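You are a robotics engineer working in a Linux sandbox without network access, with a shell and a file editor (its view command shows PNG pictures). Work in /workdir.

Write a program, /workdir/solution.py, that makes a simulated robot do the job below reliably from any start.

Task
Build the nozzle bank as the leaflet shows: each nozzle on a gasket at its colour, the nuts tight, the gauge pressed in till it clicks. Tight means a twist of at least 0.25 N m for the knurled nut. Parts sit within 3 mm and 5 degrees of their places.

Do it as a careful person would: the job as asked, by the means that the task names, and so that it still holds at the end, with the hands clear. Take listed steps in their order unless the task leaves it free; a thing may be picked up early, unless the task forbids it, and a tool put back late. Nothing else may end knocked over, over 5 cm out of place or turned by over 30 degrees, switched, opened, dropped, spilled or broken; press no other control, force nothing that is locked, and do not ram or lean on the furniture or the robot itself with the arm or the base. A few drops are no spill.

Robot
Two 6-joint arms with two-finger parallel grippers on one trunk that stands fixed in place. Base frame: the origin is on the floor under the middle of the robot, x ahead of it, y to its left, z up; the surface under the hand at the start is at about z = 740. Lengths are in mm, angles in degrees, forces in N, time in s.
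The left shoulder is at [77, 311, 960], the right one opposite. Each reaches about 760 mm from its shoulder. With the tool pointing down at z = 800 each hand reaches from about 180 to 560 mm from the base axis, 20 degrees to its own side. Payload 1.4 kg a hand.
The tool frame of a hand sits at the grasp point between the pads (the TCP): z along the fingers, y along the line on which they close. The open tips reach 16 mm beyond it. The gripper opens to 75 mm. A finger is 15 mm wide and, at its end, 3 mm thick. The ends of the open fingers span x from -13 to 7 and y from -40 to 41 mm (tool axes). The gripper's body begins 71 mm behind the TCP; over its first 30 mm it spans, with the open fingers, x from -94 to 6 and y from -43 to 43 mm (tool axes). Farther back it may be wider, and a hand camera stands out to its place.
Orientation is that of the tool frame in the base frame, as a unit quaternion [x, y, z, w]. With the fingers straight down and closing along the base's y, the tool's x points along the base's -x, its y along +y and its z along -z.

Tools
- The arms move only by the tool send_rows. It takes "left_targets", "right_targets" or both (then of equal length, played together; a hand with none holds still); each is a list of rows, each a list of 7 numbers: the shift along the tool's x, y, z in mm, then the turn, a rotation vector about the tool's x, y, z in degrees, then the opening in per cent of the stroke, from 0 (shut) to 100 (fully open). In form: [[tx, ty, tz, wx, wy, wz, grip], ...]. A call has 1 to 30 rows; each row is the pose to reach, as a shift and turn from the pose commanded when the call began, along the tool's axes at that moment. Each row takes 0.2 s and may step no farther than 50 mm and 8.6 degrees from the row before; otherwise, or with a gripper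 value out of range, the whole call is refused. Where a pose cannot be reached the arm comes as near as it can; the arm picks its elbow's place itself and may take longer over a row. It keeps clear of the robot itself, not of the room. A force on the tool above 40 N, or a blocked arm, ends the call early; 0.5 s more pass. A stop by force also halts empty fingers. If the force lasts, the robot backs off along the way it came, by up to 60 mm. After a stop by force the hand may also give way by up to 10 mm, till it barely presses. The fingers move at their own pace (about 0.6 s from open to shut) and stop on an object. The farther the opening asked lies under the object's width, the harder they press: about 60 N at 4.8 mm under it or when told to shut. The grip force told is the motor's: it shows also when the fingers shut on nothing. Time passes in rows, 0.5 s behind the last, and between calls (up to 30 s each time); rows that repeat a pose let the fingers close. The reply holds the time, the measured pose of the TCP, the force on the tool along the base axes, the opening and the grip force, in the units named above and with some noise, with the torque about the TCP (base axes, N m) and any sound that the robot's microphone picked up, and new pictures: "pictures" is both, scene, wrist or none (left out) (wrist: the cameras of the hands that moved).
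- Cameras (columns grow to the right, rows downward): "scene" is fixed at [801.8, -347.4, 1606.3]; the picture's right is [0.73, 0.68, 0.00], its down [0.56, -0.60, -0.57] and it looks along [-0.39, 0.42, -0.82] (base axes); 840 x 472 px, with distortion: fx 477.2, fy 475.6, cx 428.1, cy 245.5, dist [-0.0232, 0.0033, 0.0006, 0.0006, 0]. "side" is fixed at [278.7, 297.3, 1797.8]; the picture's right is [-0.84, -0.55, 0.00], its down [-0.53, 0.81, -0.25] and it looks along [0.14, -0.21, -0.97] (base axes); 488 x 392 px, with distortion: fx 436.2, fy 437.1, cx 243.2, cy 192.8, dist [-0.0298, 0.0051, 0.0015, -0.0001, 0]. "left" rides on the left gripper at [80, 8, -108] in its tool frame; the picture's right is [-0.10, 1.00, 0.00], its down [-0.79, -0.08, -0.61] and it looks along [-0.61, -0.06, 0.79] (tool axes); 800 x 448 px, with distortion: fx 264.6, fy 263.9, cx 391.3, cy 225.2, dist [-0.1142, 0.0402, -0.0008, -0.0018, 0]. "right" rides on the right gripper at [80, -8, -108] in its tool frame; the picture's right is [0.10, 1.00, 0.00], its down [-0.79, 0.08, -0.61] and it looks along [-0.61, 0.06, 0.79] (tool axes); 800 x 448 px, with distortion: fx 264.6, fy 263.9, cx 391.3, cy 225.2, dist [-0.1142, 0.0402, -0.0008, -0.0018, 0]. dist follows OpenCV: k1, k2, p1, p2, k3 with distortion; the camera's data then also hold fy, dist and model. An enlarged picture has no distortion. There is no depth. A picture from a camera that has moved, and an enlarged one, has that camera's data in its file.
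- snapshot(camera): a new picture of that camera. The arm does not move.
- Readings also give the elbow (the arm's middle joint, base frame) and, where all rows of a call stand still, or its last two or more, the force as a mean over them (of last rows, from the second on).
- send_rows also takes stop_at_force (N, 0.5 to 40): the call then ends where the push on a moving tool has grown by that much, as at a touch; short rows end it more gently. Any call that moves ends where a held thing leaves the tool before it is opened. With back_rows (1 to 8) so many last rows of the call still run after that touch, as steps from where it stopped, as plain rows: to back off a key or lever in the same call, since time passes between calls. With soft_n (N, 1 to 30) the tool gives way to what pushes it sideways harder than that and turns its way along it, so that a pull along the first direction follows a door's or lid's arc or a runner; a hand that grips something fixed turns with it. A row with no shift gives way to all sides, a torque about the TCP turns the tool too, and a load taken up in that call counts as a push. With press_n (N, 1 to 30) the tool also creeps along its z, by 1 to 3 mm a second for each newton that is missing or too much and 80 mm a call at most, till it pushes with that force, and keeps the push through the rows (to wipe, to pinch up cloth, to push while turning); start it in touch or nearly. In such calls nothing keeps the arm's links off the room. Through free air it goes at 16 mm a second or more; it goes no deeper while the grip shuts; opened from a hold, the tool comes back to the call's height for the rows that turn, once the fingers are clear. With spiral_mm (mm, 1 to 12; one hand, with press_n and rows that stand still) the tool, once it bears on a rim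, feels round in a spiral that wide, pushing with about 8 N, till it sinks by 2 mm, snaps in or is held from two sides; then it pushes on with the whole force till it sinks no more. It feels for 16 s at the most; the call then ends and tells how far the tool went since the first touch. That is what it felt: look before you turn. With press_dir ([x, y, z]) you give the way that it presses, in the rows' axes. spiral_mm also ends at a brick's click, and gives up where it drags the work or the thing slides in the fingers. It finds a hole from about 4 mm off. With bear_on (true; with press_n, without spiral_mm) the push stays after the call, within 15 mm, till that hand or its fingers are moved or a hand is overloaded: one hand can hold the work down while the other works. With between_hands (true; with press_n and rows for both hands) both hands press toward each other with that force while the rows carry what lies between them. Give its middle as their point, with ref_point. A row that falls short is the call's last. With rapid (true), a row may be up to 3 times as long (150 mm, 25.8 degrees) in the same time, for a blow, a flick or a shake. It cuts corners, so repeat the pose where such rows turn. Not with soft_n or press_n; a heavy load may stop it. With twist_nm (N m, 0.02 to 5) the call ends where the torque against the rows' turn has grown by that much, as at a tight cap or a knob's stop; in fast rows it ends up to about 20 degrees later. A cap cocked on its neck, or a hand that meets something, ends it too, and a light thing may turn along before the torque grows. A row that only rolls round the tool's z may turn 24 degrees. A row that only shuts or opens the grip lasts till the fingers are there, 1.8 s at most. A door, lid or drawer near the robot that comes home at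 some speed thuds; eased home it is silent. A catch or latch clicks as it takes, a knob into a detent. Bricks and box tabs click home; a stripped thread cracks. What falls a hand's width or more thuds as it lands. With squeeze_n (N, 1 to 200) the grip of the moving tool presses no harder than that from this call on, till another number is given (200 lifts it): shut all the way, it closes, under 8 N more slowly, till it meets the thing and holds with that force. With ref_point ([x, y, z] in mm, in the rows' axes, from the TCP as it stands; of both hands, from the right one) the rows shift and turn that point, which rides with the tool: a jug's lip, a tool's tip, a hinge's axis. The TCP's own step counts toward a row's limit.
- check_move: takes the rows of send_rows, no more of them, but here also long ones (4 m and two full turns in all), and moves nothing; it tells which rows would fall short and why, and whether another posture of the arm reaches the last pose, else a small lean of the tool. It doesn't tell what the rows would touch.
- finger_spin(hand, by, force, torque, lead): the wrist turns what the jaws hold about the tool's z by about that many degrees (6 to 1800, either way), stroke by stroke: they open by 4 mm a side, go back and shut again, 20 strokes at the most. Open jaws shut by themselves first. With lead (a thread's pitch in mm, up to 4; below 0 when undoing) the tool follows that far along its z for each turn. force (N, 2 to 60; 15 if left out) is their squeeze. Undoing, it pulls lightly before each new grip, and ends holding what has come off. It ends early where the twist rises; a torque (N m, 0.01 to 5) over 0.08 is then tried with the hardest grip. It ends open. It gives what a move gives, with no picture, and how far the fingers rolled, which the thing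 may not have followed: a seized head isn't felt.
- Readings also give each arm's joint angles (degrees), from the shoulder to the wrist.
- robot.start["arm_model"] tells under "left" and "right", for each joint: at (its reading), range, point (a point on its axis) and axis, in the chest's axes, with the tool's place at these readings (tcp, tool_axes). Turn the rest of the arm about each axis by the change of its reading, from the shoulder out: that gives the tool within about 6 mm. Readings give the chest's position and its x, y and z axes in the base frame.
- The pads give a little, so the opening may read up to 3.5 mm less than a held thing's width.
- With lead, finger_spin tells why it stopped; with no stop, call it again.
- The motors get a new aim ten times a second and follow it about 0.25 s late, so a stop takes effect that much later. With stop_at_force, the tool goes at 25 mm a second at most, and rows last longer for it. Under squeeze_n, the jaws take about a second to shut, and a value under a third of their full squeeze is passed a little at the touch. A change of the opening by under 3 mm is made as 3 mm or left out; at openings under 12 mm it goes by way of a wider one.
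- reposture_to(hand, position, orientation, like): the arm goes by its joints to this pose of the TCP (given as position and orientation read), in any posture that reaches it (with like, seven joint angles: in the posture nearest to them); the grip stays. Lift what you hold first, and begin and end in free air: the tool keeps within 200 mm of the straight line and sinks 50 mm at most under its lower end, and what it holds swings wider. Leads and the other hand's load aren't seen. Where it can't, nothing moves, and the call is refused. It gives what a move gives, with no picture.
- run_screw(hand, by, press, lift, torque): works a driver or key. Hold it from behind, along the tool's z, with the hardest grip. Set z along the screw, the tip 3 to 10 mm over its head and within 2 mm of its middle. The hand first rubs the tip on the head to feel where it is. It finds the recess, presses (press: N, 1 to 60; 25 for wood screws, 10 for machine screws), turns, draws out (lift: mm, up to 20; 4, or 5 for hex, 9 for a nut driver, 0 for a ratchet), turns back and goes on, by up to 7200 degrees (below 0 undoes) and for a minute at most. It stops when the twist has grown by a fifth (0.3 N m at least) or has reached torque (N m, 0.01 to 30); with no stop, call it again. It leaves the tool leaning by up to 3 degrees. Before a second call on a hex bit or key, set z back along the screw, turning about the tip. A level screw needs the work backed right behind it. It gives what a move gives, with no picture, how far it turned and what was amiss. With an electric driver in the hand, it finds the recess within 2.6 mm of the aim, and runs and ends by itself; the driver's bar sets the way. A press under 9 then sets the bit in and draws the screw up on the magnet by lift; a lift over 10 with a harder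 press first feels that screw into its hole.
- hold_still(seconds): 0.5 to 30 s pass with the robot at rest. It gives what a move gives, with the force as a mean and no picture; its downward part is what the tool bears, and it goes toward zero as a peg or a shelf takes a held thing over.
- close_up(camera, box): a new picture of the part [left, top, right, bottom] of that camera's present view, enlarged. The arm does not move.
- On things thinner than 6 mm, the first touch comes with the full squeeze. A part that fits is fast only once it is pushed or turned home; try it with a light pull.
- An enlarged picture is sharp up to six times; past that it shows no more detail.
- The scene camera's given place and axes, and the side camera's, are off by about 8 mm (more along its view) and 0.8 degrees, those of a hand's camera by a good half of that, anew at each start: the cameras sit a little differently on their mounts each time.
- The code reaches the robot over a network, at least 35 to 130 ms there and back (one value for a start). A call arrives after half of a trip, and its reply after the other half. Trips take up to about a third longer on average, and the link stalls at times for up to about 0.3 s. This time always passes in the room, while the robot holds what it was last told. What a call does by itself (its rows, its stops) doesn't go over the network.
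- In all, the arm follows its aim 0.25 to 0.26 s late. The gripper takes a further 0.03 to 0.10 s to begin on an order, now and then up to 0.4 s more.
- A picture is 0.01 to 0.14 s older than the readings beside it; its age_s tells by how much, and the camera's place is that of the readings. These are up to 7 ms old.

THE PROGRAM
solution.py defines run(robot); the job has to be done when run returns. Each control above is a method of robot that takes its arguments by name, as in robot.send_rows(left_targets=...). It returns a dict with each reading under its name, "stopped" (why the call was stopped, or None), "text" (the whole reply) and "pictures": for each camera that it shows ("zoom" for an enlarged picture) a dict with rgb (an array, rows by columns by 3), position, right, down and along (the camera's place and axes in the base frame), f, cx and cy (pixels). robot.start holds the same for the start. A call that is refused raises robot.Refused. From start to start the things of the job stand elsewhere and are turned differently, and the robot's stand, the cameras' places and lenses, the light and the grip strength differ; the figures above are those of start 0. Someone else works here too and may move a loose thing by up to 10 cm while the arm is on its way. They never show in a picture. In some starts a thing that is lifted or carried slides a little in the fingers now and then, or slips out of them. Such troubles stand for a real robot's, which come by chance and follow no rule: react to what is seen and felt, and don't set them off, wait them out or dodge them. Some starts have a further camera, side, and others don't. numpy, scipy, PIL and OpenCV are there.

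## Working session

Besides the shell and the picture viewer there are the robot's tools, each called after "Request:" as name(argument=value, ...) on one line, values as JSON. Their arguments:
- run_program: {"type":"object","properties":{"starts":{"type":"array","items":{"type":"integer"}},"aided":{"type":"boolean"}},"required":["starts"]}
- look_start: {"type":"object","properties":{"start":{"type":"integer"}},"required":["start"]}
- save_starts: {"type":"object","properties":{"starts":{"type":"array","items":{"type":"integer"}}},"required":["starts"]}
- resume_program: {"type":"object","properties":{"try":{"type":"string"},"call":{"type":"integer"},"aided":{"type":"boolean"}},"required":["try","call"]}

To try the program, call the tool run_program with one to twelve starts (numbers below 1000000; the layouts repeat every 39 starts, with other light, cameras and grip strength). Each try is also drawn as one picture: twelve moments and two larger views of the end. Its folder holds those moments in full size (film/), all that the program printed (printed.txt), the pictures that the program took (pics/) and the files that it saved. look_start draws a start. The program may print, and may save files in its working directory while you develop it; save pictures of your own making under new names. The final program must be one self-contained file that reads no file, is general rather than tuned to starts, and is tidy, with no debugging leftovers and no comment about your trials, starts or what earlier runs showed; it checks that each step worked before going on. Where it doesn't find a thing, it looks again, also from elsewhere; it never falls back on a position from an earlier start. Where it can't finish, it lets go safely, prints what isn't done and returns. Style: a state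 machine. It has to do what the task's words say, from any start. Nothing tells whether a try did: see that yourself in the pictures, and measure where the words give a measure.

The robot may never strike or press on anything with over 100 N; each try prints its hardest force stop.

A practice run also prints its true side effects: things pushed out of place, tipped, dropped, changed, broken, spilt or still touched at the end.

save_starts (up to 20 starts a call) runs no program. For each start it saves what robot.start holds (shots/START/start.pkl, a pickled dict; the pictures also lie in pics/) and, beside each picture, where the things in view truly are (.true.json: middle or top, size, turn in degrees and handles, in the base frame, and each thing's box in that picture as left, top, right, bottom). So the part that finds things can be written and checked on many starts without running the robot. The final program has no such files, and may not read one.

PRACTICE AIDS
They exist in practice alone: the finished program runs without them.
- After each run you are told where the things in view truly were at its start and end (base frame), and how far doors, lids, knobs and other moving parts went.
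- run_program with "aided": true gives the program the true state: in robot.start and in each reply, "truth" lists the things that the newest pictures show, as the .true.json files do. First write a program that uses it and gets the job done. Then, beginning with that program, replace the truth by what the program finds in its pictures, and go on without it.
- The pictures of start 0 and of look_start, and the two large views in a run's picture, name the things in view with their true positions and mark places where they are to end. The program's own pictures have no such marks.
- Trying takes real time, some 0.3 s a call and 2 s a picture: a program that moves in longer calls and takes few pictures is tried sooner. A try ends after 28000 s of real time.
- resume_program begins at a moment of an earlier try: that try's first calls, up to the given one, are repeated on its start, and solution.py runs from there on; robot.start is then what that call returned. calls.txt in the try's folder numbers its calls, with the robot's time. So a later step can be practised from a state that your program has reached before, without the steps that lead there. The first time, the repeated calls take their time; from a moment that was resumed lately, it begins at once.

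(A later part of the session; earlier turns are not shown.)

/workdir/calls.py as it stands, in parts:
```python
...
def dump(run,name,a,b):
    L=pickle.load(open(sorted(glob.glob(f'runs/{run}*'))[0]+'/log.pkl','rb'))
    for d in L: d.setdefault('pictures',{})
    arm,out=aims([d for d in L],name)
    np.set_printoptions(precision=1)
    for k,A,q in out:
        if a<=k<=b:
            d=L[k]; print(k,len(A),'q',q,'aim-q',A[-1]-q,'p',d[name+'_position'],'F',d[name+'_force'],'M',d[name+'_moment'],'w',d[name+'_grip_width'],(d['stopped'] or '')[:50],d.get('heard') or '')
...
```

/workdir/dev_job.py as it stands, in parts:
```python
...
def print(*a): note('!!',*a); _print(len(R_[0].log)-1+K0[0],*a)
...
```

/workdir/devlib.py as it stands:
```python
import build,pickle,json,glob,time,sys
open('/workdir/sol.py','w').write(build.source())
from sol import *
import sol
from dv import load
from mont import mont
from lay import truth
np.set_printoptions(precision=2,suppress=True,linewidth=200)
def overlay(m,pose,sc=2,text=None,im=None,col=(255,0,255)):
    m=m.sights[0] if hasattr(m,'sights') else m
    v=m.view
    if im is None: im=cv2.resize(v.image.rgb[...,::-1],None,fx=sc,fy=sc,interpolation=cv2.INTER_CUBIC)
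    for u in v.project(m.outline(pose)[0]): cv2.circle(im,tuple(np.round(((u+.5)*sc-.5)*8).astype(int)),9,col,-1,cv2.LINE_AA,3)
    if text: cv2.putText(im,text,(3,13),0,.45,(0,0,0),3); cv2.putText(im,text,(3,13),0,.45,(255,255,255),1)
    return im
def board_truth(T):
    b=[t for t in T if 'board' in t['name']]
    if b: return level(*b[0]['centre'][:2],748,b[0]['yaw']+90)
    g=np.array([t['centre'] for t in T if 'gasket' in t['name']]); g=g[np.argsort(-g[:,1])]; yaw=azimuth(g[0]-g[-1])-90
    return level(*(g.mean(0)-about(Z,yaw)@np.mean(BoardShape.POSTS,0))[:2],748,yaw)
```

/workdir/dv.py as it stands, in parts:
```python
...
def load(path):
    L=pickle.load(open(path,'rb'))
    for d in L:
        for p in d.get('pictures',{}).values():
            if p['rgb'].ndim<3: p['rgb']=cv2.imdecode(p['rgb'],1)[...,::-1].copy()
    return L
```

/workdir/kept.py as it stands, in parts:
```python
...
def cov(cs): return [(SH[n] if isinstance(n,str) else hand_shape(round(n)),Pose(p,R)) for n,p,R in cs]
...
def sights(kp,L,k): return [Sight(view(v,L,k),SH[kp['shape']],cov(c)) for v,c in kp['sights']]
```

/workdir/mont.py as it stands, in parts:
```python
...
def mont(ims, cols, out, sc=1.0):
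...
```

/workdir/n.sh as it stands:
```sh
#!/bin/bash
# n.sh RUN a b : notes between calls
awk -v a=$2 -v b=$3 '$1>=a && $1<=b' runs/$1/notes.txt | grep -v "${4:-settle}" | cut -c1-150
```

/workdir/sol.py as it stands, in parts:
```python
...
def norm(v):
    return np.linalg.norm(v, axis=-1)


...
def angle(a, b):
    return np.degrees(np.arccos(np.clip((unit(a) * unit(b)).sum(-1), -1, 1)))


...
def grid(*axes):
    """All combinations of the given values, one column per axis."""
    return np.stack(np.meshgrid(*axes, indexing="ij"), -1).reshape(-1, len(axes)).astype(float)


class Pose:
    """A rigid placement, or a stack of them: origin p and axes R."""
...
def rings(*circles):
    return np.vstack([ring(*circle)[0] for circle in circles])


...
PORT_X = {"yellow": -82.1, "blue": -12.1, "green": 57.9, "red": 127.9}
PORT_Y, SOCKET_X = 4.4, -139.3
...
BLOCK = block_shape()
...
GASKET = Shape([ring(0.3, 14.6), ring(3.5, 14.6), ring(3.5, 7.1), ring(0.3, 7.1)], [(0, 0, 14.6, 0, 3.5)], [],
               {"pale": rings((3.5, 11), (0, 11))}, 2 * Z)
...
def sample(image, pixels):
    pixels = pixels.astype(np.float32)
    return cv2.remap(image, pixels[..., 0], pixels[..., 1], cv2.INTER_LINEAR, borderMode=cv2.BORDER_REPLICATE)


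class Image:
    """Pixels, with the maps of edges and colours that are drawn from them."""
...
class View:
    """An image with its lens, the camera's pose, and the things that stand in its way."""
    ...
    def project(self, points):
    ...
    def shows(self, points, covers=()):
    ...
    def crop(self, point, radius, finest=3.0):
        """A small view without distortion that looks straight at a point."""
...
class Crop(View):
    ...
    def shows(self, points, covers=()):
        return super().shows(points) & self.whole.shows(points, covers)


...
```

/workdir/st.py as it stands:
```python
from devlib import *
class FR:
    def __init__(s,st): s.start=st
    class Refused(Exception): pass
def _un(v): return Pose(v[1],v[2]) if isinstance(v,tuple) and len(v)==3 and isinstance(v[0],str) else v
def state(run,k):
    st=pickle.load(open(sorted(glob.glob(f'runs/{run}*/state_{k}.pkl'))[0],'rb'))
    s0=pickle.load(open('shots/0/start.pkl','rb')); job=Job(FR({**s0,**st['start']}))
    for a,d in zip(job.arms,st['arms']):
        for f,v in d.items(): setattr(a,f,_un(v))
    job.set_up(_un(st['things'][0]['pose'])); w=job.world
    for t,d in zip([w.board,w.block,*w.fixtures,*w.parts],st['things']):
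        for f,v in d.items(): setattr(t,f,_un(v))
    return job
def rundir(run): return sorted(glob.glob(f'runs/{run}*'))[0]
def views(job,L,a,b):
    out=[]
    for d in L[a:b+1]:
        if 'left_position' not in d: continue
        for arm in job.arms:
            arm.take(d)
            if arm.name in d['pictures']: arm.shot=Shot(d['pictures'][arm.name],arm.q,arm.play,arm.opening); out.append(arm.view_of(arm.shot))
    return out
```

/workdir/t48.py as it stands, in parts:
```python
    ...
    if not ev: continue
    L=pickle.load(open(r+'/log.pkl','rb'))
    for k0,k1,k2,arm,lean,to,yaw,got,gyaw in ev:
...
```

View /workdir/v/a.png

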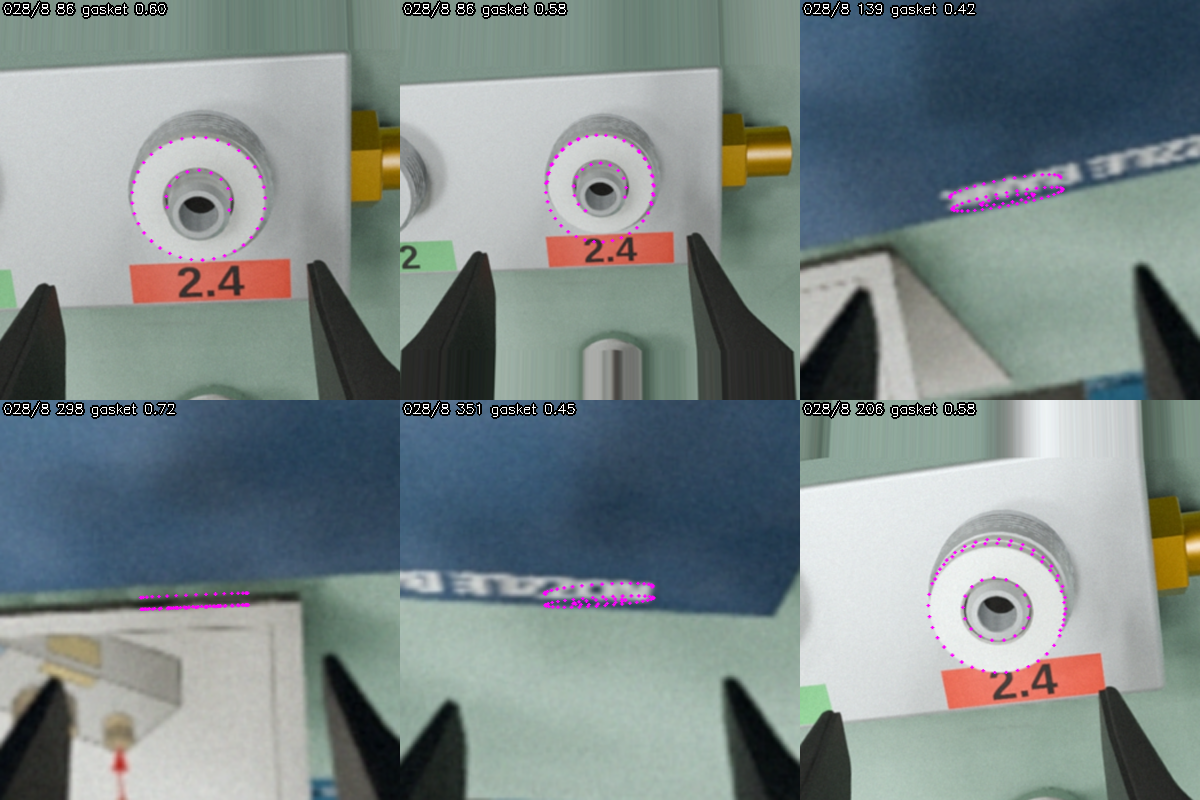

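```bash
cd /workdir && cat src/c_vision.py; cat kept.py
```

```text
# ---------------------------------------------------------------------------- vision

DIRECTIONS = 8
COLOURS = ("yellow", "red", "green", "blue", "pale", "grey", "dark")


def ramp(values, low, high):
    return np.clip((values - low) / (high - low), 0, 1)


def sample(image, pixels):
    pixels = pixels.astype(np.float32)
    return cv2.remap(image, pixels[..., 0], pixels[..., 1], cv2.INTER_LINEAR, borderMode=cv2.BORDER_REPLICATE)


class Image:
    """Pixels, with the maps of edges and colours that are drawn from them."""

    def __init__(self, rgb):
        self.rgb = np.ascontiguousarray(rgb)
        self.size = np.array(rgb.shape[1::-1])

    @cached_property
    def lab(self):
        lab = cv2.cvtColor(self.rgb.astype(np.float32) / 255, cv2.COLOR_RGB2Lab)
        return cv2.GaussianBlur(lab, (0, 0), 0.7)

    @property
    def chroma(self):
        """Logarithms of red and of blue against green, which shadows leave alone."""
        logs = np.log(cv2.GaussianBlur(self.rgb.astype(np.float32), (0, 0), 0.7) + 10)
        return logs[..., 0] - logs[..., 1], logs[..., 2] - logs[..., 1]

    def colours(self):
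        (red, blue), light = self.chroma, self.lab[..., 0]
        bluish = np.maximum(ramp(red, -0.5, -0.7), ramp(red, -0.12, -0.22) * ramp(light, 43, 54))
        return {"yellow": ramp(blue, -0.15, -0.35) * ramp(red, -0.2, -0.08) * ramp(red + 0.25 * blue, 0.35, 0.2),
                "red": ramp(red + 0.25 * blue, 0.2, 0.4),
                "green": ramp(red, -0.17, -0.3) * ramp(blue, -0.14, -0.25),
                "blue": bluish * ramp(blue, 0, 0.08),
                "pale": ramp(light, 35, 55) * ramp(np.hypot(red, blue), 0.25, 0.12),
                "grey": ramp(light, 16, 26) * ramp(np.hypot(red, blue), 0.4, 0.28),
                "dark": ramp(light, 28, 16)}

    @cached_property
    def maps(self):
        """One map per edge direction, then one per colour, all from 0 to 255."""
        gx, gy = (cv2.Sobel(self.lab, -1, dx, 1 - dx) / 8 for dx in (1, 0))
        xx, xy, yy = (gx * gx).sum(2), (gx * gy).sum(2), (gy * gy).sum(2)
        normals = heading(np.arange(DIRECTIONS) * 180 / DIRECTIONS).astype(np.float32)
        slopes = np.sqrt(abs(np.array([xx * c * c + 2 * xy * c * s + yy * s * s for c, s, _ in normals])))
        edges = np.minimum(slopes / 4, 1) * (slopes >= 0.9 * slopes.max(0))
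        return np.array([(255 * m).astype(np.uint8) for m in (*edges, *map(self.colours().get, COLOURS))])

    def colour(self, name):
        return self.maps[DIRECTIONS + COLOURS.index(name)] / 255

    def spread(self, width):
        """The maps, smeared over so many pixels."""
        kernel = np.ones((width | 1, width | 1), np.uint8)
        return np.array([cv2.GaussianBlur(cv2.dilate(m, kernel) if k < DIRECTIONS else m, (0, 0), 0.3 + width / 2)
                         for k, m in enumerate(self.maps)])


class View:
    """An image with its lens, the camera's pose, and the things that stand in its way."""

    def __init__(self, image, focal, centre, distortion, camera, covers=()):
        self.image, self.focal, self.centre, self.distortion = image, focal, centre, distortion
        self.camera, self.covers = camera, list(covers)

    @classmethod
    def of(cls, picture, camera=None, covers=()):
        if camera is None:
            axes = np.array([picture["right"], picture["down"], picture["along"]]).T
            camera = Pose(picture["position"], turn(turn_vector(axes)))
        focal = np.array([picture["f"], picture.get("fy", picture["f"])])
        centre = np.array([picture["cx"], picture["cy"]])
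        return cls(Image(picture["rgb"]), focal, centre, picture.get("dist"), camera, covers)

    def within(self, frame):
        """The same view, told in another frame."""
        back = frame.inverse()
        covers = [(shape, back @ pose) for shape, pose in self.covers]
        return View(self.image, self.focal, self.centre, self.distortion, back @ self.camera, covers)

    def project(self, points):
        local = (points - self.camera.p) @ self.camera.R
        flat = local[..., :2] / np.maximum(local[..., 2:], 1)
        if self.distortion is not None:
            k1, k2, p1, p2 = self.distortion[:4]
            a, b = flat[..., 0], flat[..., 1]
            r2 = a * a + b * b
            radial = 1 + r2 * (k1 + k2 * r2) + 2 * (p1 * b + p2 * a)
            flat = np.stack([a * radial + p2 * r2, b * radial + p1 * r2], -1)
        return flat * self.focal + self.centre

    def scale(self, point):
        """Pixels per mm at a point."""
        return self.focal[0] / norm(point - self.camera.p)

    def shows(self, points, covers=()):
        pixels = self.project(points)
        shown = ((pixels > 3) & (pixels < self.image.size - 4)).all(-1)
        shown &= angle(points - self.camera.p, self.camera.axis) < 63
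        for shape, pose in [*self.covers, *covers]:
            back = pose.inverse()
            shown[shown] = ~shape.hides(back(points[shown]), back(self.camera.p))
        return shown

    def plan(self, xs, ys, z):
        """The picture laid flat on a level plane, with the mask of what it shows."""
        points = grid(xs, ys, [z])
        pixels = self.project(points).reshape(len(xs), len(ys), 2)
        return Image(sample(self.image.rgb, pixels)), self.shows(points).reshape(len(xs), len(ys))

    def crop(self, point, radius, finest=3.0):
        """A small view without distortion that looks straight at a point."""
        scale = min(self.scale(point) * 1.3, finest)
        half, focal = int(radius * scale) + 6, scale * norm(point - self.camera.p)
        camera = Pose(self.camera.p, swing(self.camera.axis, point - self.camera.p) @ self.camera.R)
        steps = np.arange(-half, half + 1)
        rays = camera(grid(steps, steps, [focal])[:, [1, 0, 2]] / scale).reshape(len(steps), len(steps), 3)
        blur = max(0.4 * self.scale(point) / scale, 0.1)
        rgb = sample(cv2.GaussianBlur(self.image.rgb, (0, 0), blur), self.project(rays))
        return Crop(self, Image(rgb), np.array([focal, focal]), np.array([half, half]), camera)


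class Crop(View):
    def __init__(self, whole, image, focal, centre, camera):
        super().__init__(image, focal, centre, None, camera)
        self.whole = whole

    def shows(self, points, covers=()):
        return super().shows(points) & self.whole.shows(points, covers)


class Fit:
    """A pose found in pictures; score is the share of the shape that they bear out."""

    def __init__(self, pose, score=0.0, shown=0.0, information=None):
        self.pose, self.score, self.shown, self.information = pose, score, shown, information


class Sight:
    """A shape as one view shows it."""

    def __init__(self, view, shape, covers=()):
        self.view, self.shape, self.covers = view, shape, covers

    def outline(self, pose):
        """Edge points that show, their normals in the picture, and their share of all."""
        points, tangents = self.shape.edges(pose.inverse()(self.view.camera.p))
        points, tangents = pose(points), tangents @ pose.R.T
        shown = self.view.shows(points, self.covers)
        points, tangents = points[shown], tangents[shown]
        along = unit(self.view.project(points + 0.01 * tangents) - self.view.project(points))
        return points, along[:, ::-1] * [1, -1], shown.mean()

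    def patches(self, pose):
        """Coloured points that show, and the maps they belong to."""
        eye, points, layers = pose.inverse()(self.view.camera.p), [np.zeros((0, 3))], []
        for colour, patch in self.shape.patches.items():
            facing = angle(self.shape.outward(patch), eye - patch) < 70
            patch = pose(patch[facing & ~self.shape.hides(patch, eye)])
            points.append(patch[self.view.shows(patch, self.covers)])
            layers += [DIRECTIONS + COLOURS.index(colour)] * len(points[-1])
        return np.vstack(points), np.array(layers, int)

    def features(self, pose):
        """Points of edges and patches, their maps and their weights."""
        points, normals, _ = self.outline(pose)
        layers = np.round(azimuth(normals) * DIRECTIONS / 180).astype(int) % DIRECTIONS
        kinds = [(p[::1 + len(p) // 150], k[::1 + len(p) // 150], weight)
                 for p, k, weight in ((points, layers, 0.65), (*self.patches(pose), 0.35))]
        weights = [np.full(len(p), weight / max(len(p), 12)) for p, _, weight in kinds]
        return np.vstack([k[0] for k in kinds]), np.concatenate([k[1] for k in kinds]), np.concatenate(weights)

    def read(self, maps, points, layers):
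        pixels = np.clip(self.view.project(points).round(), 0, self.view.image.size - 1).astype(int)
        return maps[layers, pixels[..., 1], pixels[..., 0]] / 255

    def colours(self, pose):
        return self.read(self.view.image.maps, *self.patches(pose))

    def nearest_edges(self, pixels, normals, window):
        """Along each normal: the offset of the likeliest edge, and its strength."""
        offsets = np.arange(-window - 1, window + 1.01, 0.5)
        rays = pixels[:, None] + offsets[:, None] * normals[:, None]
        along = (normals[:, ::-1] * [1, -1])[:, None]
        profile = sum(sample(self.view.image.lab, rays + k * along) for k in (-1, 0, 1)) / 3
        slope = norm(profile[:, 2:] - profile[:, :-2])
        before, here, after, offsets = slope[:, :-2], slope[:, 1:-1], slope[:, 2:], offsets[2:-2]
        merit = np.sqrt(here) * np.exp(-0.5 * (offsets / (0.6 * window)) ** 2) * (here >= before) * (here > after)
        pick = np.arange(len(pixels)), merit.argmax(1)
        bend = np.minimum(before[pick] - 2 * here[pick] + after[pick], -1e-6)
        fine = np.clip(0.5 * (before[pick] - after[pick]) / bend, -0.5, 0.5)
        return offsets[pick[1]] + 0.5 * fine, here[pick] * (merit[pick] > 0)

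    def equations(self, pose, pivot, window):
        """Per edge point: how a step moves it across its edge, how far off it is, and its weight."""
        points, normals, shown = self.outline(pose)
        if len(points) < 8:
            return np.zeros((0, 6)), np.zeros(0), np.zeros(0), shown
        pixels = self.view.project(points)
        offsets, strength = self.nearest_edges(pixels, normals, window)
        nudged = Pose().moved(np.eye(6) * 0.01, pivot)(points)
        slopes = ((self.view.project(nudged) - pixels) * normals).sum(2).T / 0.01
        return slopes, offsets, ramp(strength, 0.7, 4), shown


class Matcher:
    """Lays a shape over its sights. Spreads are six deviations: shifts, then turns about the pivot."""

    def __init__(self, sights, pivot=None):
        self.sights, self.fixed_pivot = sights, pivot
        self.random = np.random.default_rng(0)

    def pivot(self, pose):
        return pose(self.sights[0].shape.middle) if self.fixed_pivot is None else self.fixed_pivot

    def search(self, guesses, spread, tries, keep):
        """The most likely poses about the guesses, by random search from coarse to fine."""
        runs = [(0, guess, [s.features(guess) for s in self.sights], np.zeros((1, 6))) for guess in guesses]
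        runs = [run for run in runs if len(run[2][0][0]) > 10]
        if not runs:
            return []
        points, view = runs[0][2][0][0], self.sights[0].view
        trial = Pose().moved(self.random.normal(size=(30, 6)) * spread, self.pivot(runs[0][1]))
        scatter = np.median(norm(view.project(trial(points)) - view.project(points)))
        widths = [w for w in (11, 7, 4, 2) if w < scatter / 2.2] + [1]
        for stage, width in enumerate(widths):
            share = 1.0 if stage == 0 else min(0.6, 1.2 * widths[stage - 1] / scatter)
            scored, spread_maps = [], [sight.view.image.spread(width) for sight in self.sights]
            for _, guess, features, best in runs:
                steps = best[self.random.integers(len(best), size=tries)]
                steps = np.vstack([best, steps + self.random.normal(size=(tries, 6)) * spread * share])
                moves = Pose().moved(steps, self.pivot(guess))
                scores = np.mean([sight.read(maps, moves(points), layers) @ weights for sight, maps,
                                  (points, layers, weights) in zip(self.sights, spread_maps, features)], 0)
                scores -= 0.004 * ((steps / np.maximum(spread, 1e-3)) ** 2).sum(1)
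                scored.append((scores.max(), guess, features, steps[np.argsort(-scores)[:10]]))
            runs = sorted(scored, key=lambda run: -run[0])[:keep if stage else 2 * keep]
        return [(guess.moved(best[0], self.pivot(guess)), guess) for _, guess, _, best in runs[:keep]]

    def refine(self, pose, prior, spread, windows=(4, 3, 2, 2)):
        """Pulls the pose onto the edges, held to the prior within the spread."""
        hold = np.diag(1 / np.maximum(spread, 1e-3) ** 2)
        for window in windows:
            pivot = self.pivot(pose)
            *columns, shown = zip(*(sight.equations(pose, pivot, window) for sight in self.sights))
            slopes, offsets, weights = map(np.concatenate, columns)
            if not len(offsets):
                return Fit(pose)
            drift = np.r_[pivot - (prior @ pose.inverse())(pivot), pose.minus(prior)[3:]]
            step, trust = np.zeros(6), 6 * min(1, 50 * len(self.sights) / len(offsets))
            for _ in range(5):
                robust = weights / (1 + ((offsets - slopes @ step) / (0.25 * window)) ** 2)
                information = trust * (slopes.T * robust) @ slopes
                step = np.linalg.solve(information + hold, trust * slopes.T @ (robust * offsets) - hold @ drift)
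            pose = pose.moved(step, pivot)
        score = (weights * np.exp(-0.5 * ((offsets - slopes @ step) / 0.8) ** 2)).sum() / (len(offsets) + 12)
        colours = np.concatenate([sight.colours(pose) for sight in self.sights])
        if len(colours) > 3:
            score *= 0.3 + 0.7 * ramp(colours.mean(), 0, 0.6)
        return Fit(pose, score, max(shown), information)

    def find(self, guesses, spread, tries=400, keep=2):
        spread = np.array(spread, float)
        fits = [self.refine(pose, guess, spread) for pose, guess in self.search(guesses, spread, tries, keep)]
        return best_of(fits, guesses[0])


def best_of(fits, otherwise=None):
    return max(fits, key=lambda fit: fit.score, default=Fit(otherwise))


def find_board(view):
    """The board's pose from a fixed camera: a blue rectangle on the pale table."""
    cell, xs, ys = 4, np.arange(100, 1050, 4), np.arange(-700, 750, 4)
    image, shown = view.plan(xs, ys, BOARD_Z)
    (red, blue), light = image.chroma, image.lab[..., 0]
    evidence = ramp(blue - red, 0.2, 0.35) * (blue > 0.05) - (blue - red < 0.15) * ramp(light, 30, 45) * (red < 0)
    evidence, half = (evidence * shown).astype(np.float32), 105
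    cells, best = grid(*[np.arange(-half, half + 1) * cell] * 2, [0]), (-np.inf, None)
    for yaw in range(-24, 25, 2):
        outside = (abs(cells @ about(Z, yaw)) - BoardShape.HALF).max(1).reshape(2 * half + 1, -1)
        pattern = np.where(outside <= 0, 1, -1.0 * (outside < 40)).astype(np.float32)
        match = cv2.filter2D(evidence, -1, pattern, borderType=cv2.BORDER_CONSTANT)
        i, j = np.unravel_index(match.argmax(), match.shape)
        if match[i, j] > best[0]:
            best = match[i, j], level(xs[i], ys[j], BOARD_Z, yaw)
    return Matcher([Sight(view, STOCKED_BOARD)]).find([best[1]], [8, 8, 4, 0.4, 0.4, 1.2], 1500, 1)
from devlib import *
SH={'gasket':GASKET,'nut':NUT,'gauge':GAUGE,'beam':BEAM,'board':STOCKED_BOARD,**NOZZLES,'block':BLOCK}
def cov(cs): return [(SH[n] if isinstance(n,str) else hand_shape(round(n)),Pose(p,R)) for n,p,R in cs]
def view(d,L,k):
    if d['rgb'] is None:
        want='zoom' if d['dist'] is None else None
        for j in (k,k-1,k-2):
            ps=[p for c,p in L[j].get('pictures',{}).items() if (c=='zoom')==(want=='zoom')]
            if ps: rgb=ps[0]['rgb']; break
    else: rgb=cv2.imdecode(d['rgb'],1)
    if 'whole' in d: return Crop(view(d['whole'],L,k),Image(rgb),d['focal'],d['centre'],Pose(*d['cam']))
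    return View(Image(rgb),d['focal'],d['centre'],d['dist'],Pose(*d['cam']),cov(d['covers']))
def sights(kp,L,k): return [Sight(view(v,L,k),SH[kp['shape']],cov(c)) for v,c in kp['sights']]
```

```bash
cd /workdir && cat > t49.py <<'E'
from kept import *
out=[]
for r in sorted(glob.glob('runs/02[1348]_*')):
    if not glob.glob(r+'/log.pkl'): continue
    L=load(r+'/log.pkl')
    for k,d in enumerate(L):
        ks=d.get('keep',[]) if d else []
        names=[x['shape'] for x in ks]
        if 'gasket' in names and 'block' in names and len(ks[names.index('block')]['sights'])==2:
            b=ks[names.index('block')]; kind='neg' if names.index('gasket')<names.index('block') else 'pos'
            s=sights(b,L,k)[1]; v=s.view
            T=next((L[j]['truth'] for j in range(k,0,-1) if L[j].get('truth')),[])
            g=ks[names.index('gasket')]
            out.append(dict(run=r[5:],k=k,kind=kind,whole=v.whole.image.rgb,wf=v.whole.focal,wc=v.whole.centre,wd=v.whole.distortion,wcam=(v.whole.camera.p,v.whole.camera.R),wcov=b['sights'][1][0]['whole']['covers'],cov=b['sights'][1][1],pose=b['pose'],axis=v.camera.axis,truth=[(t['name'],t['centre']) for t in T],g=(g['pose'],g['guess'],g['score'])))
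    del L
    print(r,len(out),flush=True)
pickle.dump(out,open('gask.pkl','wb'))
E
python3 t49.py | tail -1; ls -la gask.pkl
```

```text
runs/028_start8 261
-rw-r--r-- 1 agent agent 281753712 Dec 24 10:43 gask.pkl
```

```bash
cd /workdir && cat > t50.py <<'E'
from kept import *
D=pickle.load(open('gask.pkl','rb')); ims=[]; rows=[]
def setup(d):
    V=View(Image(d['whole']),d['wf'],d['wc'],d['wd'],Pose(*d['wcam']),cov(d['wcov'])); B=Pose(*d['pose'])
    port=min(PORT_X,key=lambda c:angle(B([PORT_X[c],PORT_Y,56])-V.camera.p,d['axis']))
    place=B([PORT_X[port],PORT_Y,52]); n=sum('gasket' in a and norm(np.array(c)[:2]-place[:2])<14 and abs(c[2]-794)<5.5 for a,c in d['truth'])
    covers=[(s,p) for s,p in cov(d['cov']) if not(s is GASKET and norm(p.p-place)<10)]
    return V,B,port,place,n,covers
if __name__=='__main__':
  for d in D:
    V,B,port,place,n,covers=setup(d); x=PORT_X[port]
    def lum(pts):
        P=B(pts); ok=V.shows(P,covers+[(BLOCK,B)])
        return (np.median(sample(V.image.lab,V.project(P[ok])[None])[0],0),ok.mean()) if ok.sum()>5 else (np.full(3,np.nan),0)
    a,sh=lum(rings((53.5,10,x,PORT_Y),(53.5,11.5,x,PORT_Y))); b,_=lum(np.vstack([grid([x-27,x-24,x+24,x+27],np.arange(-14,26,4),[36.5])]))
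    rows.append((d['kind'],n,a,b,sh)); 
    print(d['run'],d['k'],d['kind'],n,'ann',a.round(),'top',b.round(),'ratio %.2f'%(a[0]/b[0]),'sh %.2f'%sh,'view %.0f'%angle(V.camera.p-place,Z))
E
python3 t50.py > /tmp/g.txt; grep -c . /tmp/g.txt; grep " pos " /tmp/g.txt | sort -k14 | awk '{for(i=1;i<=NF;i++) if($i=="ratio") print $(i+1),$0}' | sort -n | cut -c1-110 | sed -n '1,14p;$p'; echo;  grep " neg " /tmp/g.txt | awk '{for(i=1;i<=NF;i++) if($i=="ratio") print $(i+1),$0}' | sort -n | cut -c1-110 | awk 'NR%6==1 || NR>120'
```

```text
261
nan 021_start1 764 pos 1 ann [nan nan nan] top [65.  0.  2.] ratio nan sh 0.00 view 35
nan 028_start27 339 pos 1 ann [nan nan nan] top [70. -0.  3.] ratio nan sh 0.00 view 24
0.97 028_start27 193 pos 0 ann [77. -0.  4.] top [79. -0.  2.] ratio 0.97 sh 1.00 view 10
0.98 021_start4 189 pos 0 ann [81.  1.  7.] top [83.  1.  4.] ratio 0.98 sh 1.00 view 19
0.99 021_start0 108 pos 1 ann [78. -1.  5.] top [79. -1.  3.] ratio 0.99 sh 1.00 view 24
0.99 021_start0 177 pos 1 ann [82. -0.  6.] top [82. -0.  3.] ratio 0.99 sh 1.00 view 24
1.00 021_start0 195 pos 1 ann [79. -0.  6.] top [79. -0.  4.] ratio 1.00 sh 1.00 view 24
1.00 024_start4 65 pos 0 ann [84.  1.  7.] top [84.  1.  4.] ratio 1.00 sh 1.00 view 20
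1.01 023_start3 101 pos 0 ann [84.  1.  5.] top [83.  1.  3.] ratio 1.01 sh 1.00 view 25
1.01 028_start26 132 pos 1 ann [83. -1.  7.] top [82. -1.  5.] ratio 1.01 sh 1.00 view 22
1.02 021_start17 284 pos 1 ann [77. -0.  4.] top [75. -1.  2.] ratio 1.02 sh 1.00 view 25
1.02 021_start2 110 pos 0 ann [88. -0.  2.] top [87. -0.  0.] ratio 1.02 sh 1.00 view 28
1.02 023_start28 327 pos 1 ann [62.  3.  6.] top [61.  3.  4.] ratio 1.02 sh 1.00 view 23
1.02 023_start28 419 pos 1 ann [82. -2.  3.] top [80. -2.  0.] ratio 1.02 sh 1.00 view 22
1.16 028_start5 186 pos 0 ann [73. -1.  3.] top [63. -1.  1.] ratio 1.16 sh 1.00 view 24

nan 021_start0 101 neg 0 ann [nan nan nan] top [67. -1.  4.] ratio nan sh 0.00 view 31
0.53 028_start14 142 neg 0 ann [37. -1.  3.] top [69. -0.  3.] ratio 0.53 sh 0.42 view 29
0.57 028_start26 144 neg 0 ann [39. -1.  6.] top [68. -1.  4.] ratio 0.57 sh 0.19 view 29
0.61 021_start1 65 neg 0 ann [54. -1. -4.] top [88.  0. -4.] ratio 0.61 sh 0.47 view 30
0.63 023_start7 357 neg 0 ann [49. -1. -0.] top [78. -0. -1.] ratio 0.63 sh 0.45 view 29
0.65 028_start14 101 neg 0 ann [39. -1.  3.] top [60.  0.  3.] ratio 0.65 sh 0.43 view 31
0.67 021_start17 215 neg 0 ann [45. -2.  1.] top [68. -1.  1.] ratio 0.67 sh 0.49 view 29
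0.68 021_start20 265 neg 0 ann [55. -1. -2.] top [80. -1. -1.] ratio 0.68 sh 0.36 view 30
0.70 021_start20 213 neg 0 ann [49. -2. -2.] top [70. -1. -1.] ratio 0.70 sh 0.40 view 30
0.71 021_start17 275 neg 0 ann [51. -2.  1.] top [72. -1.  2.] ratio 0.71 sh 0.45 view 29
0.72 028_start22 225 neg 0 ann [56. -3. -2.] top [77. -4. -4.] ratio 0.72 sh 0.51 view 32
0.75 023_start3 133 neg 0 ann [44. -2.  3.] top [59. -2.  2.] ratio 0.75 sh 0.38 view 31
0.78 023_start7 186 neg 0 ann [53. -2. -1.] top [68. -1. -1.] ratio 0.78 sh 0.26 view 30
0.79 023_start9 285 neg 0 ann [65. -1. -2.] top [82. -1. -2.] ratio 0.79 sh 0.47 view 28
0.80 024_start4 34 neg 0 ann [52.  1.  4.] top [65.  1.  4.] ratio 0.80 sh 0.43 view 29
0.81 028_start5 205 neg 0 ann [53. -2.  2.] top [65. -1.  2.] ratio 0.81 sh 0.43 view 23
0.84 021_start13 99 neg 0 ann [66. -1.  0.] top [79. -0.  1.] ratio 0.84 sh 0.42 view 29
0.85 023_start9 236 neg 0 ann [62. -1. -1.] top [73. -1. -1.] ratio 0.85 sh 0.62 view 29
0.88 023_start4 119 neg 0 ann [63.  1.  4.] top [71.  1.  4.] ratio 0.88 sh 0.53 view 28
0.94 021_start17 247 neg 0 ann [63. -1.  1.] top [67. -1.  2.] ratio 0.94 sh 0.57 view 29
```

```bash
cd /workdir && cat > t51.py <<'E'
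from kept import *
ims=[]
for r in sorted(glob.glob('runs/02[138]_*')):
    if not glob.glob(r+'/log.pkl'): continue
    L=load(r+'/log.pkl'); cnt=0
    for k,d in enumerate(L):
        ks=d.get('keep',[]) if d else []
        names=[x['shape'] for x in ks]
        if 'gasket' in names and 'block' in names and len(ks[names.index('block')]['sights'])==2 and names.index('gasket')>names.index('block'):
            b=ks[names.index('block')]; s=sights(b,L,k)[0]; V=s.view; B=Pose(*b['pose']); o=[]
            for port,x in PORT_X.items():
                has=any(sh is GASKET and norm(p.p-B([x,PORT_Y,50]))<8 for sh,p in s.covers)
                covers=[(sh,p) for sh,p in s.covers if sh is not GASKET]
                def lum(pts):
                    P=B(pts); ok=V.shows(P,covers+[(BLOCK,B)])
                    return (np.median(sample(V.image.lab,V.project(P[ok])[None])[0],0),ok.mean()) if ok.sum()>5 else (np.full(3,np.nan),0)
                z=53.5 if has else 50.3
                a,sh=lum(rings((z,10,x,PORT_Y),(z,11.5,x,PORT_Y))); t,_=lum(np.vstack([grid([x-27,x-24,x+24,x+27],np.arange(-14,26,4),[36.5])]))
                if sh>.5: o.append(f"{'G' if has else 'b'} {a[0]/t[0]:.2f} db{a[2]-t[2]:+.1f}")
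            print(r[5:],k,' | '.join(o))
            if cnt==0:
                c=V.crop(B([PORT_X['blue']+35,PORT_Y,50]),120,1.6); ims.append(cv2.resize(c.image.rgb[...,::-1],(300,300)))
            cnt+=1
            if cnt>1: break
    del L
mont(ims[:20],5,'v/a.png')
E
python3 t51.py
```

```text
021_start0 91 G 1.05 db+1.4 | b 0.99 db-0.1 | b 0.96 db+0.2 | b 0.95 db+0.3
021_start0 108 G 1.11 db+0.9 | G 1.00 db+2.6 | b 1.00 db-0.0 | b 0.96 db+0.2
021_start1 75 G 1.11 db+2.0 | b 0.99 db+0.0 | b 0.98 db-0.1 | b 0.98 db-0.0
021_start1 97 G 1.26 db+2.4 | G 1.09 db+2.6 | b 0.98 db-0.0 | b 0.97 db-0.3
021_start13 73 G 1.07 db+2.0 | b 0.98 db-0.1 | b 0.98 db-0.0 | b 0.96 db-0.1
021_start13 90 G 1.29 db+1.1 | G 1.09 db+1.9 | b 0.99 db+0.0 | b 0.98 db+0.0
021_start17 255 G 1.08 db+1.7 | b 0.99 db-0.1 | b 0.97 db-0.0 | b 0.96 db-0.1
021_start17 284 G 1.19 db+1.7 | G 1.01 db+2.5 | b 0.98 db-0.1 | b 0.96 db-0.1
021_start2 94 b 0.97 db-0.5 | b 0.99 db-0.0 | b 0.99 db-0.0 | G 1.04 db+1.6
021_start2 110 b 0.97 db-0.2 | b 0.99 db-0.0 | G 1.01 db+1.4 | G 1.16 db+1.6
021_start20 200 b 0.94 db-0.2 | b 0.97 db-0.2 | b 0.98 db-0.2 | G 1.09 db+2.4
021_start20 222 b 0.96 db-0.3 | b 0.99 db-0.1 | G 1.10 db+2.4 | G 1.15 db+2.3
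021_start4 106 G 1.07 db+1.4 | b 0.98 db+0.0 | b 0.98 db+0.0 | b 0.96 db+0.2
021_start4 128 G 1.23 db+0.9 | G 1.08 db+1.5 | b 0.99 db-0.0 | b 0.96 db+0.1
023_start11 113 G 1.07 db+1.6 | b 0.97 db-0.0 | b 0.98 db+0.0 | b 0.96 db-0.0
023_start11 133 G 1.13 db+1.3 | G 1.10 db+1.6 | b 0.96 db+0.0 | b 0.98 db-0.1
023_start13 71 G 1.07 db+1.8 | b 1.00 db-0.0 | b 0.98 db+0.2 | b 0.97 db-0.0
023_start13 86 G 1.20 db+1.6 | G 1.07 db+1.9 | b 0.98 db-0.0 | b 0.97 db-0.1
023_start28 194 G 1.04 db+1.7 | b 0.97 db-0.1 | b 0.98 db-0.0 | b 0.96 db-0.2
023_start28 214 G 1.16 db+1.5 | G 1.05 db+1.8 | b 0.99 db-0.2 | b 0.96 db-0.1
023_start3 82 b 0.98 db+0.0 | b 0.98 db+0.1 | b 0.98 db+0.0 | G 1.10 db+1.4
023_start3 101 b 0.97 db-0.0 | b 0.98 db+0.2 | G 1.03 db+1.7 | G 1.22 db+1.7
023_start4 177 G 1.10 db+1.0 | b 0.98 db-0.0 | b 0.99 db+0.0 | b 0.94 db+0.1
023_start4 272 G 1.17 db+1.0 | G 1.08 db+1.7 | b 0.99 db-0.0 | b 0.96 db+0.1
023_start7 176 G 1.09 db+1.8 | b 0.98 db-0.2 | b 0.97 db-0.2 | b 0.95 db+0.1
023_start7 268 G 1.18 db+1.3 | G 1.07 db+2.0 | b 0.98 db-0.2 | b 0.96 db+0.0
023_start9 139 G 1.06 db+1.4 | b 0.99 db-0.0 | b 0.98 db-0.0 | b 0.96 db-0.2
023_start9 158 G 1.13 db+1.6 | G 1.06 db+1.9 | b 0.99 db-0.1 | b 0.97 db-0.1
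028_start14 91 b 0.95 db+0.2 | b 0.97 db+0.1 | b 0.98 db-0.1 | G 1.11 db+1.6
028_start14 111 b 0.97 db-0.1 | b 0.99 db+0.2 | G 1.09 db+1.8 | G 1.29 db+1.7
028_start17 159 G 1.10 db+1.9 | b 0.98 db-0.1 | b 0.97 db-0.0 | b 0.96 db-0.0
028_start17 179 G 1.21 db+1.6 | G 1.07 db+1.9 | b 0.98 db-0.1 | b 0.96 db-0.0
028_start22 99 G 1.05 db+1.6 | b 0.98 db+0.1 | b 0.98 db+0.1 | b 1.00 db+0.1
028_start22 118 G 1.18 db+0.7 | G 1.05 db+1.8 | b 0.98 db+0.0 | b 0.99 db-0.0
028_start23 91 b 0.97 db-0.3 | b 0.98 db-0.2 | b 0.98 db-0.1 | G 1.01 db+1.6
028_start23 112 b 0.99 db-0.5 | b 0.99 db-0.2 | G 1.06 db+1.5 | G 1.09 db+2.1
028_start26 87 G 1.03 db+1.5 | b 0.98 db+0.1 | b 0.99 db+0.0 | b 0.96 db+0.2
028_start26 107 G 1.16 db+0.2 | G 1.08 db+1.2 | b 0.98 db+0.0 | b 0.98 db+0.4
028_start27 167 b 0.97 db-0.1 | b 0.97 db+0.2 | b 0.99 db+0.1 | G 1.08 db+1.0
028_start27 193 b 0.97 db-0.2 | b 0.97 db+0.2 | b 1.00 db-0.1 | G 0.98 db+2.0
028_start5 97 G 1.08 db+2.0 | b 0.98 db+0.0 | b 0.97 db+0.0 | b 0.96 db+0.0
028_start5 119 G 1.19 db+1.3 | G 1.06 db+1.8 | b 0.95 db-0.0 | b 0.98 db-0.1
028_start8 86 b 0.98 db+0.2 | b 0.98 db+0.0 | b 0.97 db-0.0 | G 1.08 db+1.1
028_start8 206 b 0.97 db+0.3 | b 0.97 db+0.0 | b 0.97 db+0.1 | G 1.08 db+1.0
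```

View /workdir/v/a.png

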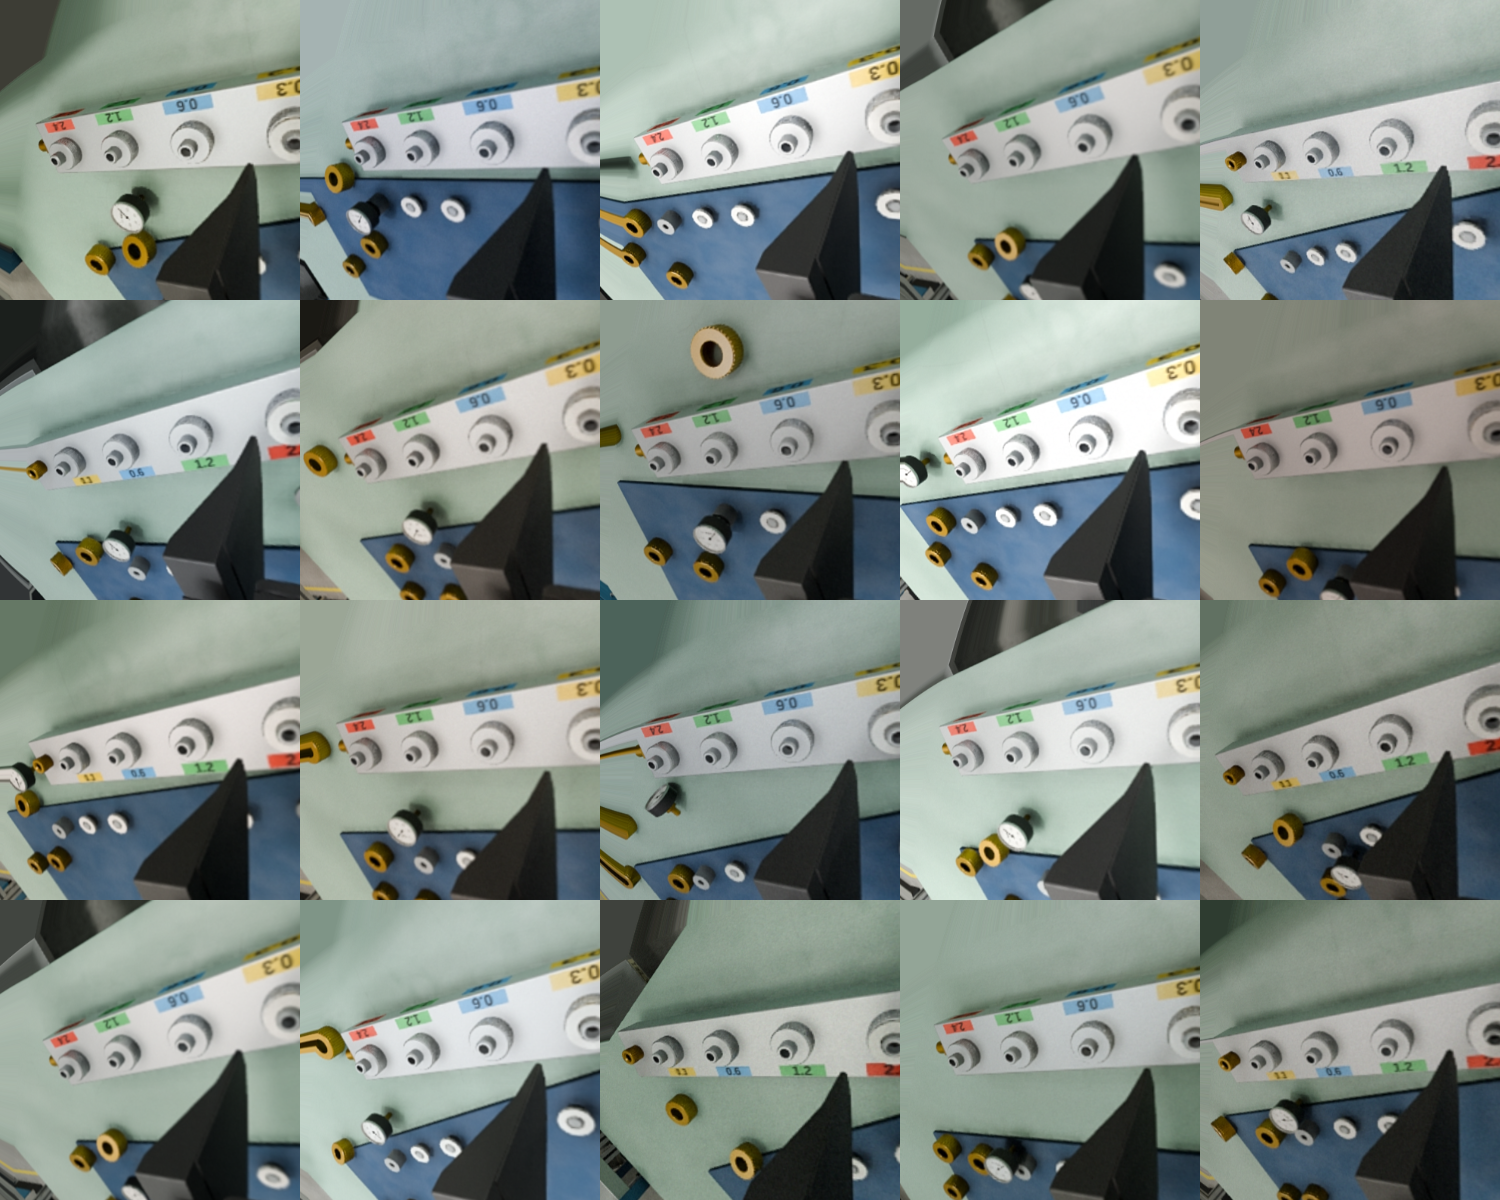

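```bash
cd /workdir && ./n.sh 028_start5 119 190 'settle\|fit block'; echo; ./n.sh 028_start5 300 385 'settle\|fit block'; echo; ./n.sh 028_start17 180 260 'settle\|fit block'
```

```text
119   fit gasket 0.67 0.92 [ 0.2 -0.2 -0.6  0.4  0.2  0. ]
119   sits gasket blue True False
119 PICK gasket
121   fit gasket 0.72 1.00 [-0.5  1.3  0.7  0.1 -2.3  0. ]
127   round right gasket 0 [ 2.  -1.8  1.6]
129   shut 28.3 8.0
130 FIT gasket
133   fit gasket 0.70 1.00 [-1.1  0.7  0.7 -1.1 -1.3 -0.2]
137   height 51.4
137   insert green True [-0.   0.5  1.4]
142   fit gasket 0.67 0.92 [ 0.2 -0.2 -0.6 -0.   0.3 -0. ]
142   sits gasket green True False
142 !! Setback: there is no way to take the gasket
142 RECOVER gasket
144 SURVEY 
182   fit beam 0.53 0.59 [ 5.5 -0.8 -2.   0.  -0.   0.3]
182   missing [] [9, 9]
182 INSPECT gasket
186   fit gasket 0.60 0.92 [-0.1  0.5 -0.6 -0.2 -0.2 -0. ]
186   sits gasket yellow True False
189   fit gasket 0.59 0.92 [ 0.2 -0.4 -0.7  0.8  0.3 -0. ]
189   sits gasket blue True False

301   fit red 0.48 1.00 [-3.   0.4 -0.6  0.7 -1.  -0. ]
301 PICK red nozzle
304   fit red 0.61 1.00 [-0.   0.7  0.3  0.4 -0.4 -0. ]
308   round right red nozzle 30 [-2.6 -0.8 -0.1]
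310   shut 19.7 17.4
311 FIT red nozzle
312 !! Setback: the right arm was stopped: stopped in row 6 (right hand): the held thing left the tool; the commanded pose is now the measured one
312 RECOVER red nozzle
316 SURVEY 
354   fit beam 0.57 0.80 [ 5.7 -1.4 -0.4  0.  -0.   0.5]
354   missing [] [9, 9]
354 INSPECT red nozzle
358   fit yellow 0.55 1.00 [-0.4  0.3  1.3  0.  -0.8  0. ]
358   sits yellow nozzle yellow True False
361   fit blue 0.55 1.00 [ 0.5 -0.1  1.6  0.6 -1.6 -0. ]
361   sits blue nozzle blue True False
365   fit green 0.62 1.00 [-0.5  0.   1.6  0.3 -0.8  0. ]
365   sits green nozzle green True False
368   fit gasket 0.62 0.92 [ 0.2 -0.1 -0.8 -0.2 -0.1 -0. ]
368   sits gasket red True False
368 PICK red nozzle
371   fit red 0.54 1.00 [ 3.3  0.5 -1.8 -0.1 -0.1  1.7]
373 !! Setback: the left arm does not reach that far
373 RECOVER red nozzle
375 PICK red nozzle
378   fit red 0.52 1.00 [-0.3 -0.3 -1.1  0.5  0.5 -0.5]
383   round left red nozzle 44 [0.8 0.4 3.8]
385   shut 19.5 16.8

181   fit gasket 0.75 1.00 [ 1.7  0.5  2.7 -0.2  2.4  0. ]
184   round left gasket 6 [0.4 1.2 0.5]
186   shut 27.9 12.6
187 FIT gasket
191   fit gasket 0.63 1.00 [ 0.5 -0.1 -3.   4.1  0.9 -0.2]
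197   height 55.1
197   insert green True [-0.   0.1  5.1]
199 !! Setback: the left arm does not reach that far
199 RECOVER gasket
201 PICK gasket
204   fit gasket 0.52 0.92 [-0.8  3.4 -1.8  7.9  1.3 -0. ]
206   round right gasket 0 [0.5 0.2 0.8]
208   shut 19.8 14.5
208 !! Setback: the gasket is not in the fingers
208 RECOVER gasket
212 SURVEY 
250   fit beam 0.38 0.57 [ 1.   0.3 -0.5 -0.  -0.  -0.1]
250   missing ['gasket'] [9, 9]
250 INSPECT gasket
254   fit gasket 0.54 0.92 [ 0.   0.4  0.6 -1.9  0.4 -0. ]
254   sits gasket yellow True False
257   fit gasket 0.49 0.92 [-0.1  0.3  0.7 -2.5 -0.  -0. ]
257   sits gasket blue True False
```

```bash
cd /workdir && ./n.sh 028_start22 118 185 'fit block'; echo; ./n.sh 028_start26 215 420 'fit block\|fit beam\|gasket'; cat t28.py
```

```text
118   fit gasket 0.53 0.92 [-0.3  0.5  0.   2.  -2.7  0. ]
118   sits gasket blue True False
118 PICK gasket
121   fit gasket 0.70 1.00 [-0.9 -0.1  1.6  0.2 -2.5  0. ]
127   settle [ 0.  -0.5 -1.8  0.  -0.1  0.1]
128   round right gasket 0 [-0.3 -0.3  1.2]
130   shut 9.9 8.3
130 !! Setback: the gasket is not in the fingers
130 RECOVER gasket
131 !! Setback: the right arm was stopped: stopped in row 2 (right hand): the held thing left the tool; the commanded pose is now the measured one
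131 RECOVER gasket
135 SURVEY 
173   fit beam 0.64 0.55 [ 6.4  0.8  1.7  0.   0.  -0.3]
173   missing ['nut'] [9, 9]
173 INSPECT gasket
177   fit gasket 0.65 0.90 [-0.2 -0.2 -0.3  0.4 -0.1 -0. ]
177   sits gasket yellow True False
180   fit gasket 0.50 0.92 [-0.3  0.5  0.2  2.1 -2.1  0. ]
180   sits gasket blue True False
180 PICK gasket
183   fit gasket 0.69 1.00 [-0.7 -0.3  1.7 -0.1 -1.7 -0. ]

218   fit green 0.55 1.00 [ 0.  -0.1  1.4  0.4 -1.4 -0. ]
218   sits green nozzle green True False
218 PICK red nozzle
220   fit red 0.62 1.00 [ 1.5  1.1 -0.8 -0.8  0.1  1.2]
224   settle [0.  0.2 2.  0.  0.2 0. ]
229   settle [ 0.3 -0.5 -0.3 -0.1  0.   0. ]
234   settle [ 1.  -0.8  0.9  0.2 -0.1 -0. ]
235 !! Setback: the fingers do not get round the red nozzle
235 RECOVER red nozzle
237 SURVEY 
272   missing [] [9, 8]
272 INSPECT red nozzle
276   fit yellow 0.56 1.00 [-0.5  0.5 -0.1  0.4 -0.2 -0. ]
276   sits yellow nozzle yellow True False
279   fit blue 0.63 1.00 [ 0.2  0.1  1.2 -0.1 -1.1 -0. ]
279   sits blue nozzle blue True False
283   fit green 0.58 1.00 [ 0.2 -0.1  1.   0.2 -1.6 -0. ]
283   sits green nozzle green True False
286 PICK red nozzle
289   fit red 0.61 1.00 [-0.2  1.2 -0.8 -0.4  0.   0.3]
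290   settle [-0.5 -0.4 -1.4 -0.1  0.3 -0.1]
294   settle [-0.4 -0.1 -0.7 -0.1  0.2  0.1]
296   settle [-0.6 -0.5  0.3 -0.   0.  -0.2]
297 !! Setback: the fingers do not get round the red nozzle
297 RECOVER red nozzle
299 SURVEY 
336   missing [] [9, 8]
336 INSPECT red nozzle
340   fit yellow 0.56 1.00 [-0.6  0.4  0.3  0.3 -0.3 -0. ]
340   sits yellow nozzle yellow True False
343   fit blue 0.62 1.00 [ 0.3 -0.1  1.1 -0.2 -1.2 -0. ]
343   sits blue nozzle blue True False
347   fit green 0.58 1.00 [ 0.1 -0.1  0.8  0.4 -1.5 -0. ]
347   sits green nozzle green True False
350 PICK red nozzle
353   fit red 0.61 1.00 [ 0.6  1.4 -0.8 -0.3  0.   2.1]
354   settle [ 0.2 -0.4  0.   0.   0.3  0. ]
358   settle [ 0.3 -0.2  0.6 -0.1  0.1 -0.1]
360   settle [ 0.3 -0.1 -0.3  0.  -0.2  0. ]
361 !! Setback: the fingers do not get round the red nozzle
361 RECOVER red nozzle
363 SURVEY 
400   missing [] [9, 8]
400 INSPECT red nozzle
404   fit yellow 0.53 1.00 [ 0.2  0.4  0.7 -0.1 -1.5 -0. ]
404   sits yellow nozzle yellow True False
407   fit blue 0.59 1.00 [ 0.3 -0.   1.  -0.1 -1.1  0. ]
407   sits blue nozzle blue True False
411   fit green 0.58 1.00 [ 0.1 -0.2  1.3  0.2 -1.7 -0. ]
411   sits green nozzle green True False
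414 PICK red nozzle
417   fit red 0.63 1.00 [ 1.1  1.  -0.6 -0.4  0.1  1.8]
420   settle [-0.8  0.   0.  -0.2  0.4  0.1]
import sys,pickle,numpy as np
from st import rundir
run,name=sys.argv[1:3]; a,b=map(int,sys.argv[3:5]) if len(sys.argv)>3 else (0,9999)
L=pickle.load(open(rundir(run)+'/log.pkl','rb')); known=[]
for k,d in enumerate(L):
    for it in d.get('truth') or []:
        if name in it.get('name',''):
            p=np.r_[it['centre'],it['tilt']/3]
            if not any(n==it['name'] and np.abs(p-q).max()<1.5 for n,q in known):
                known.append((it['name'],p))
                if a<=k<=b: print(k,it['name'],it['centre'],'yaw',it['yaw'],'tilt',it['tilt'])
```

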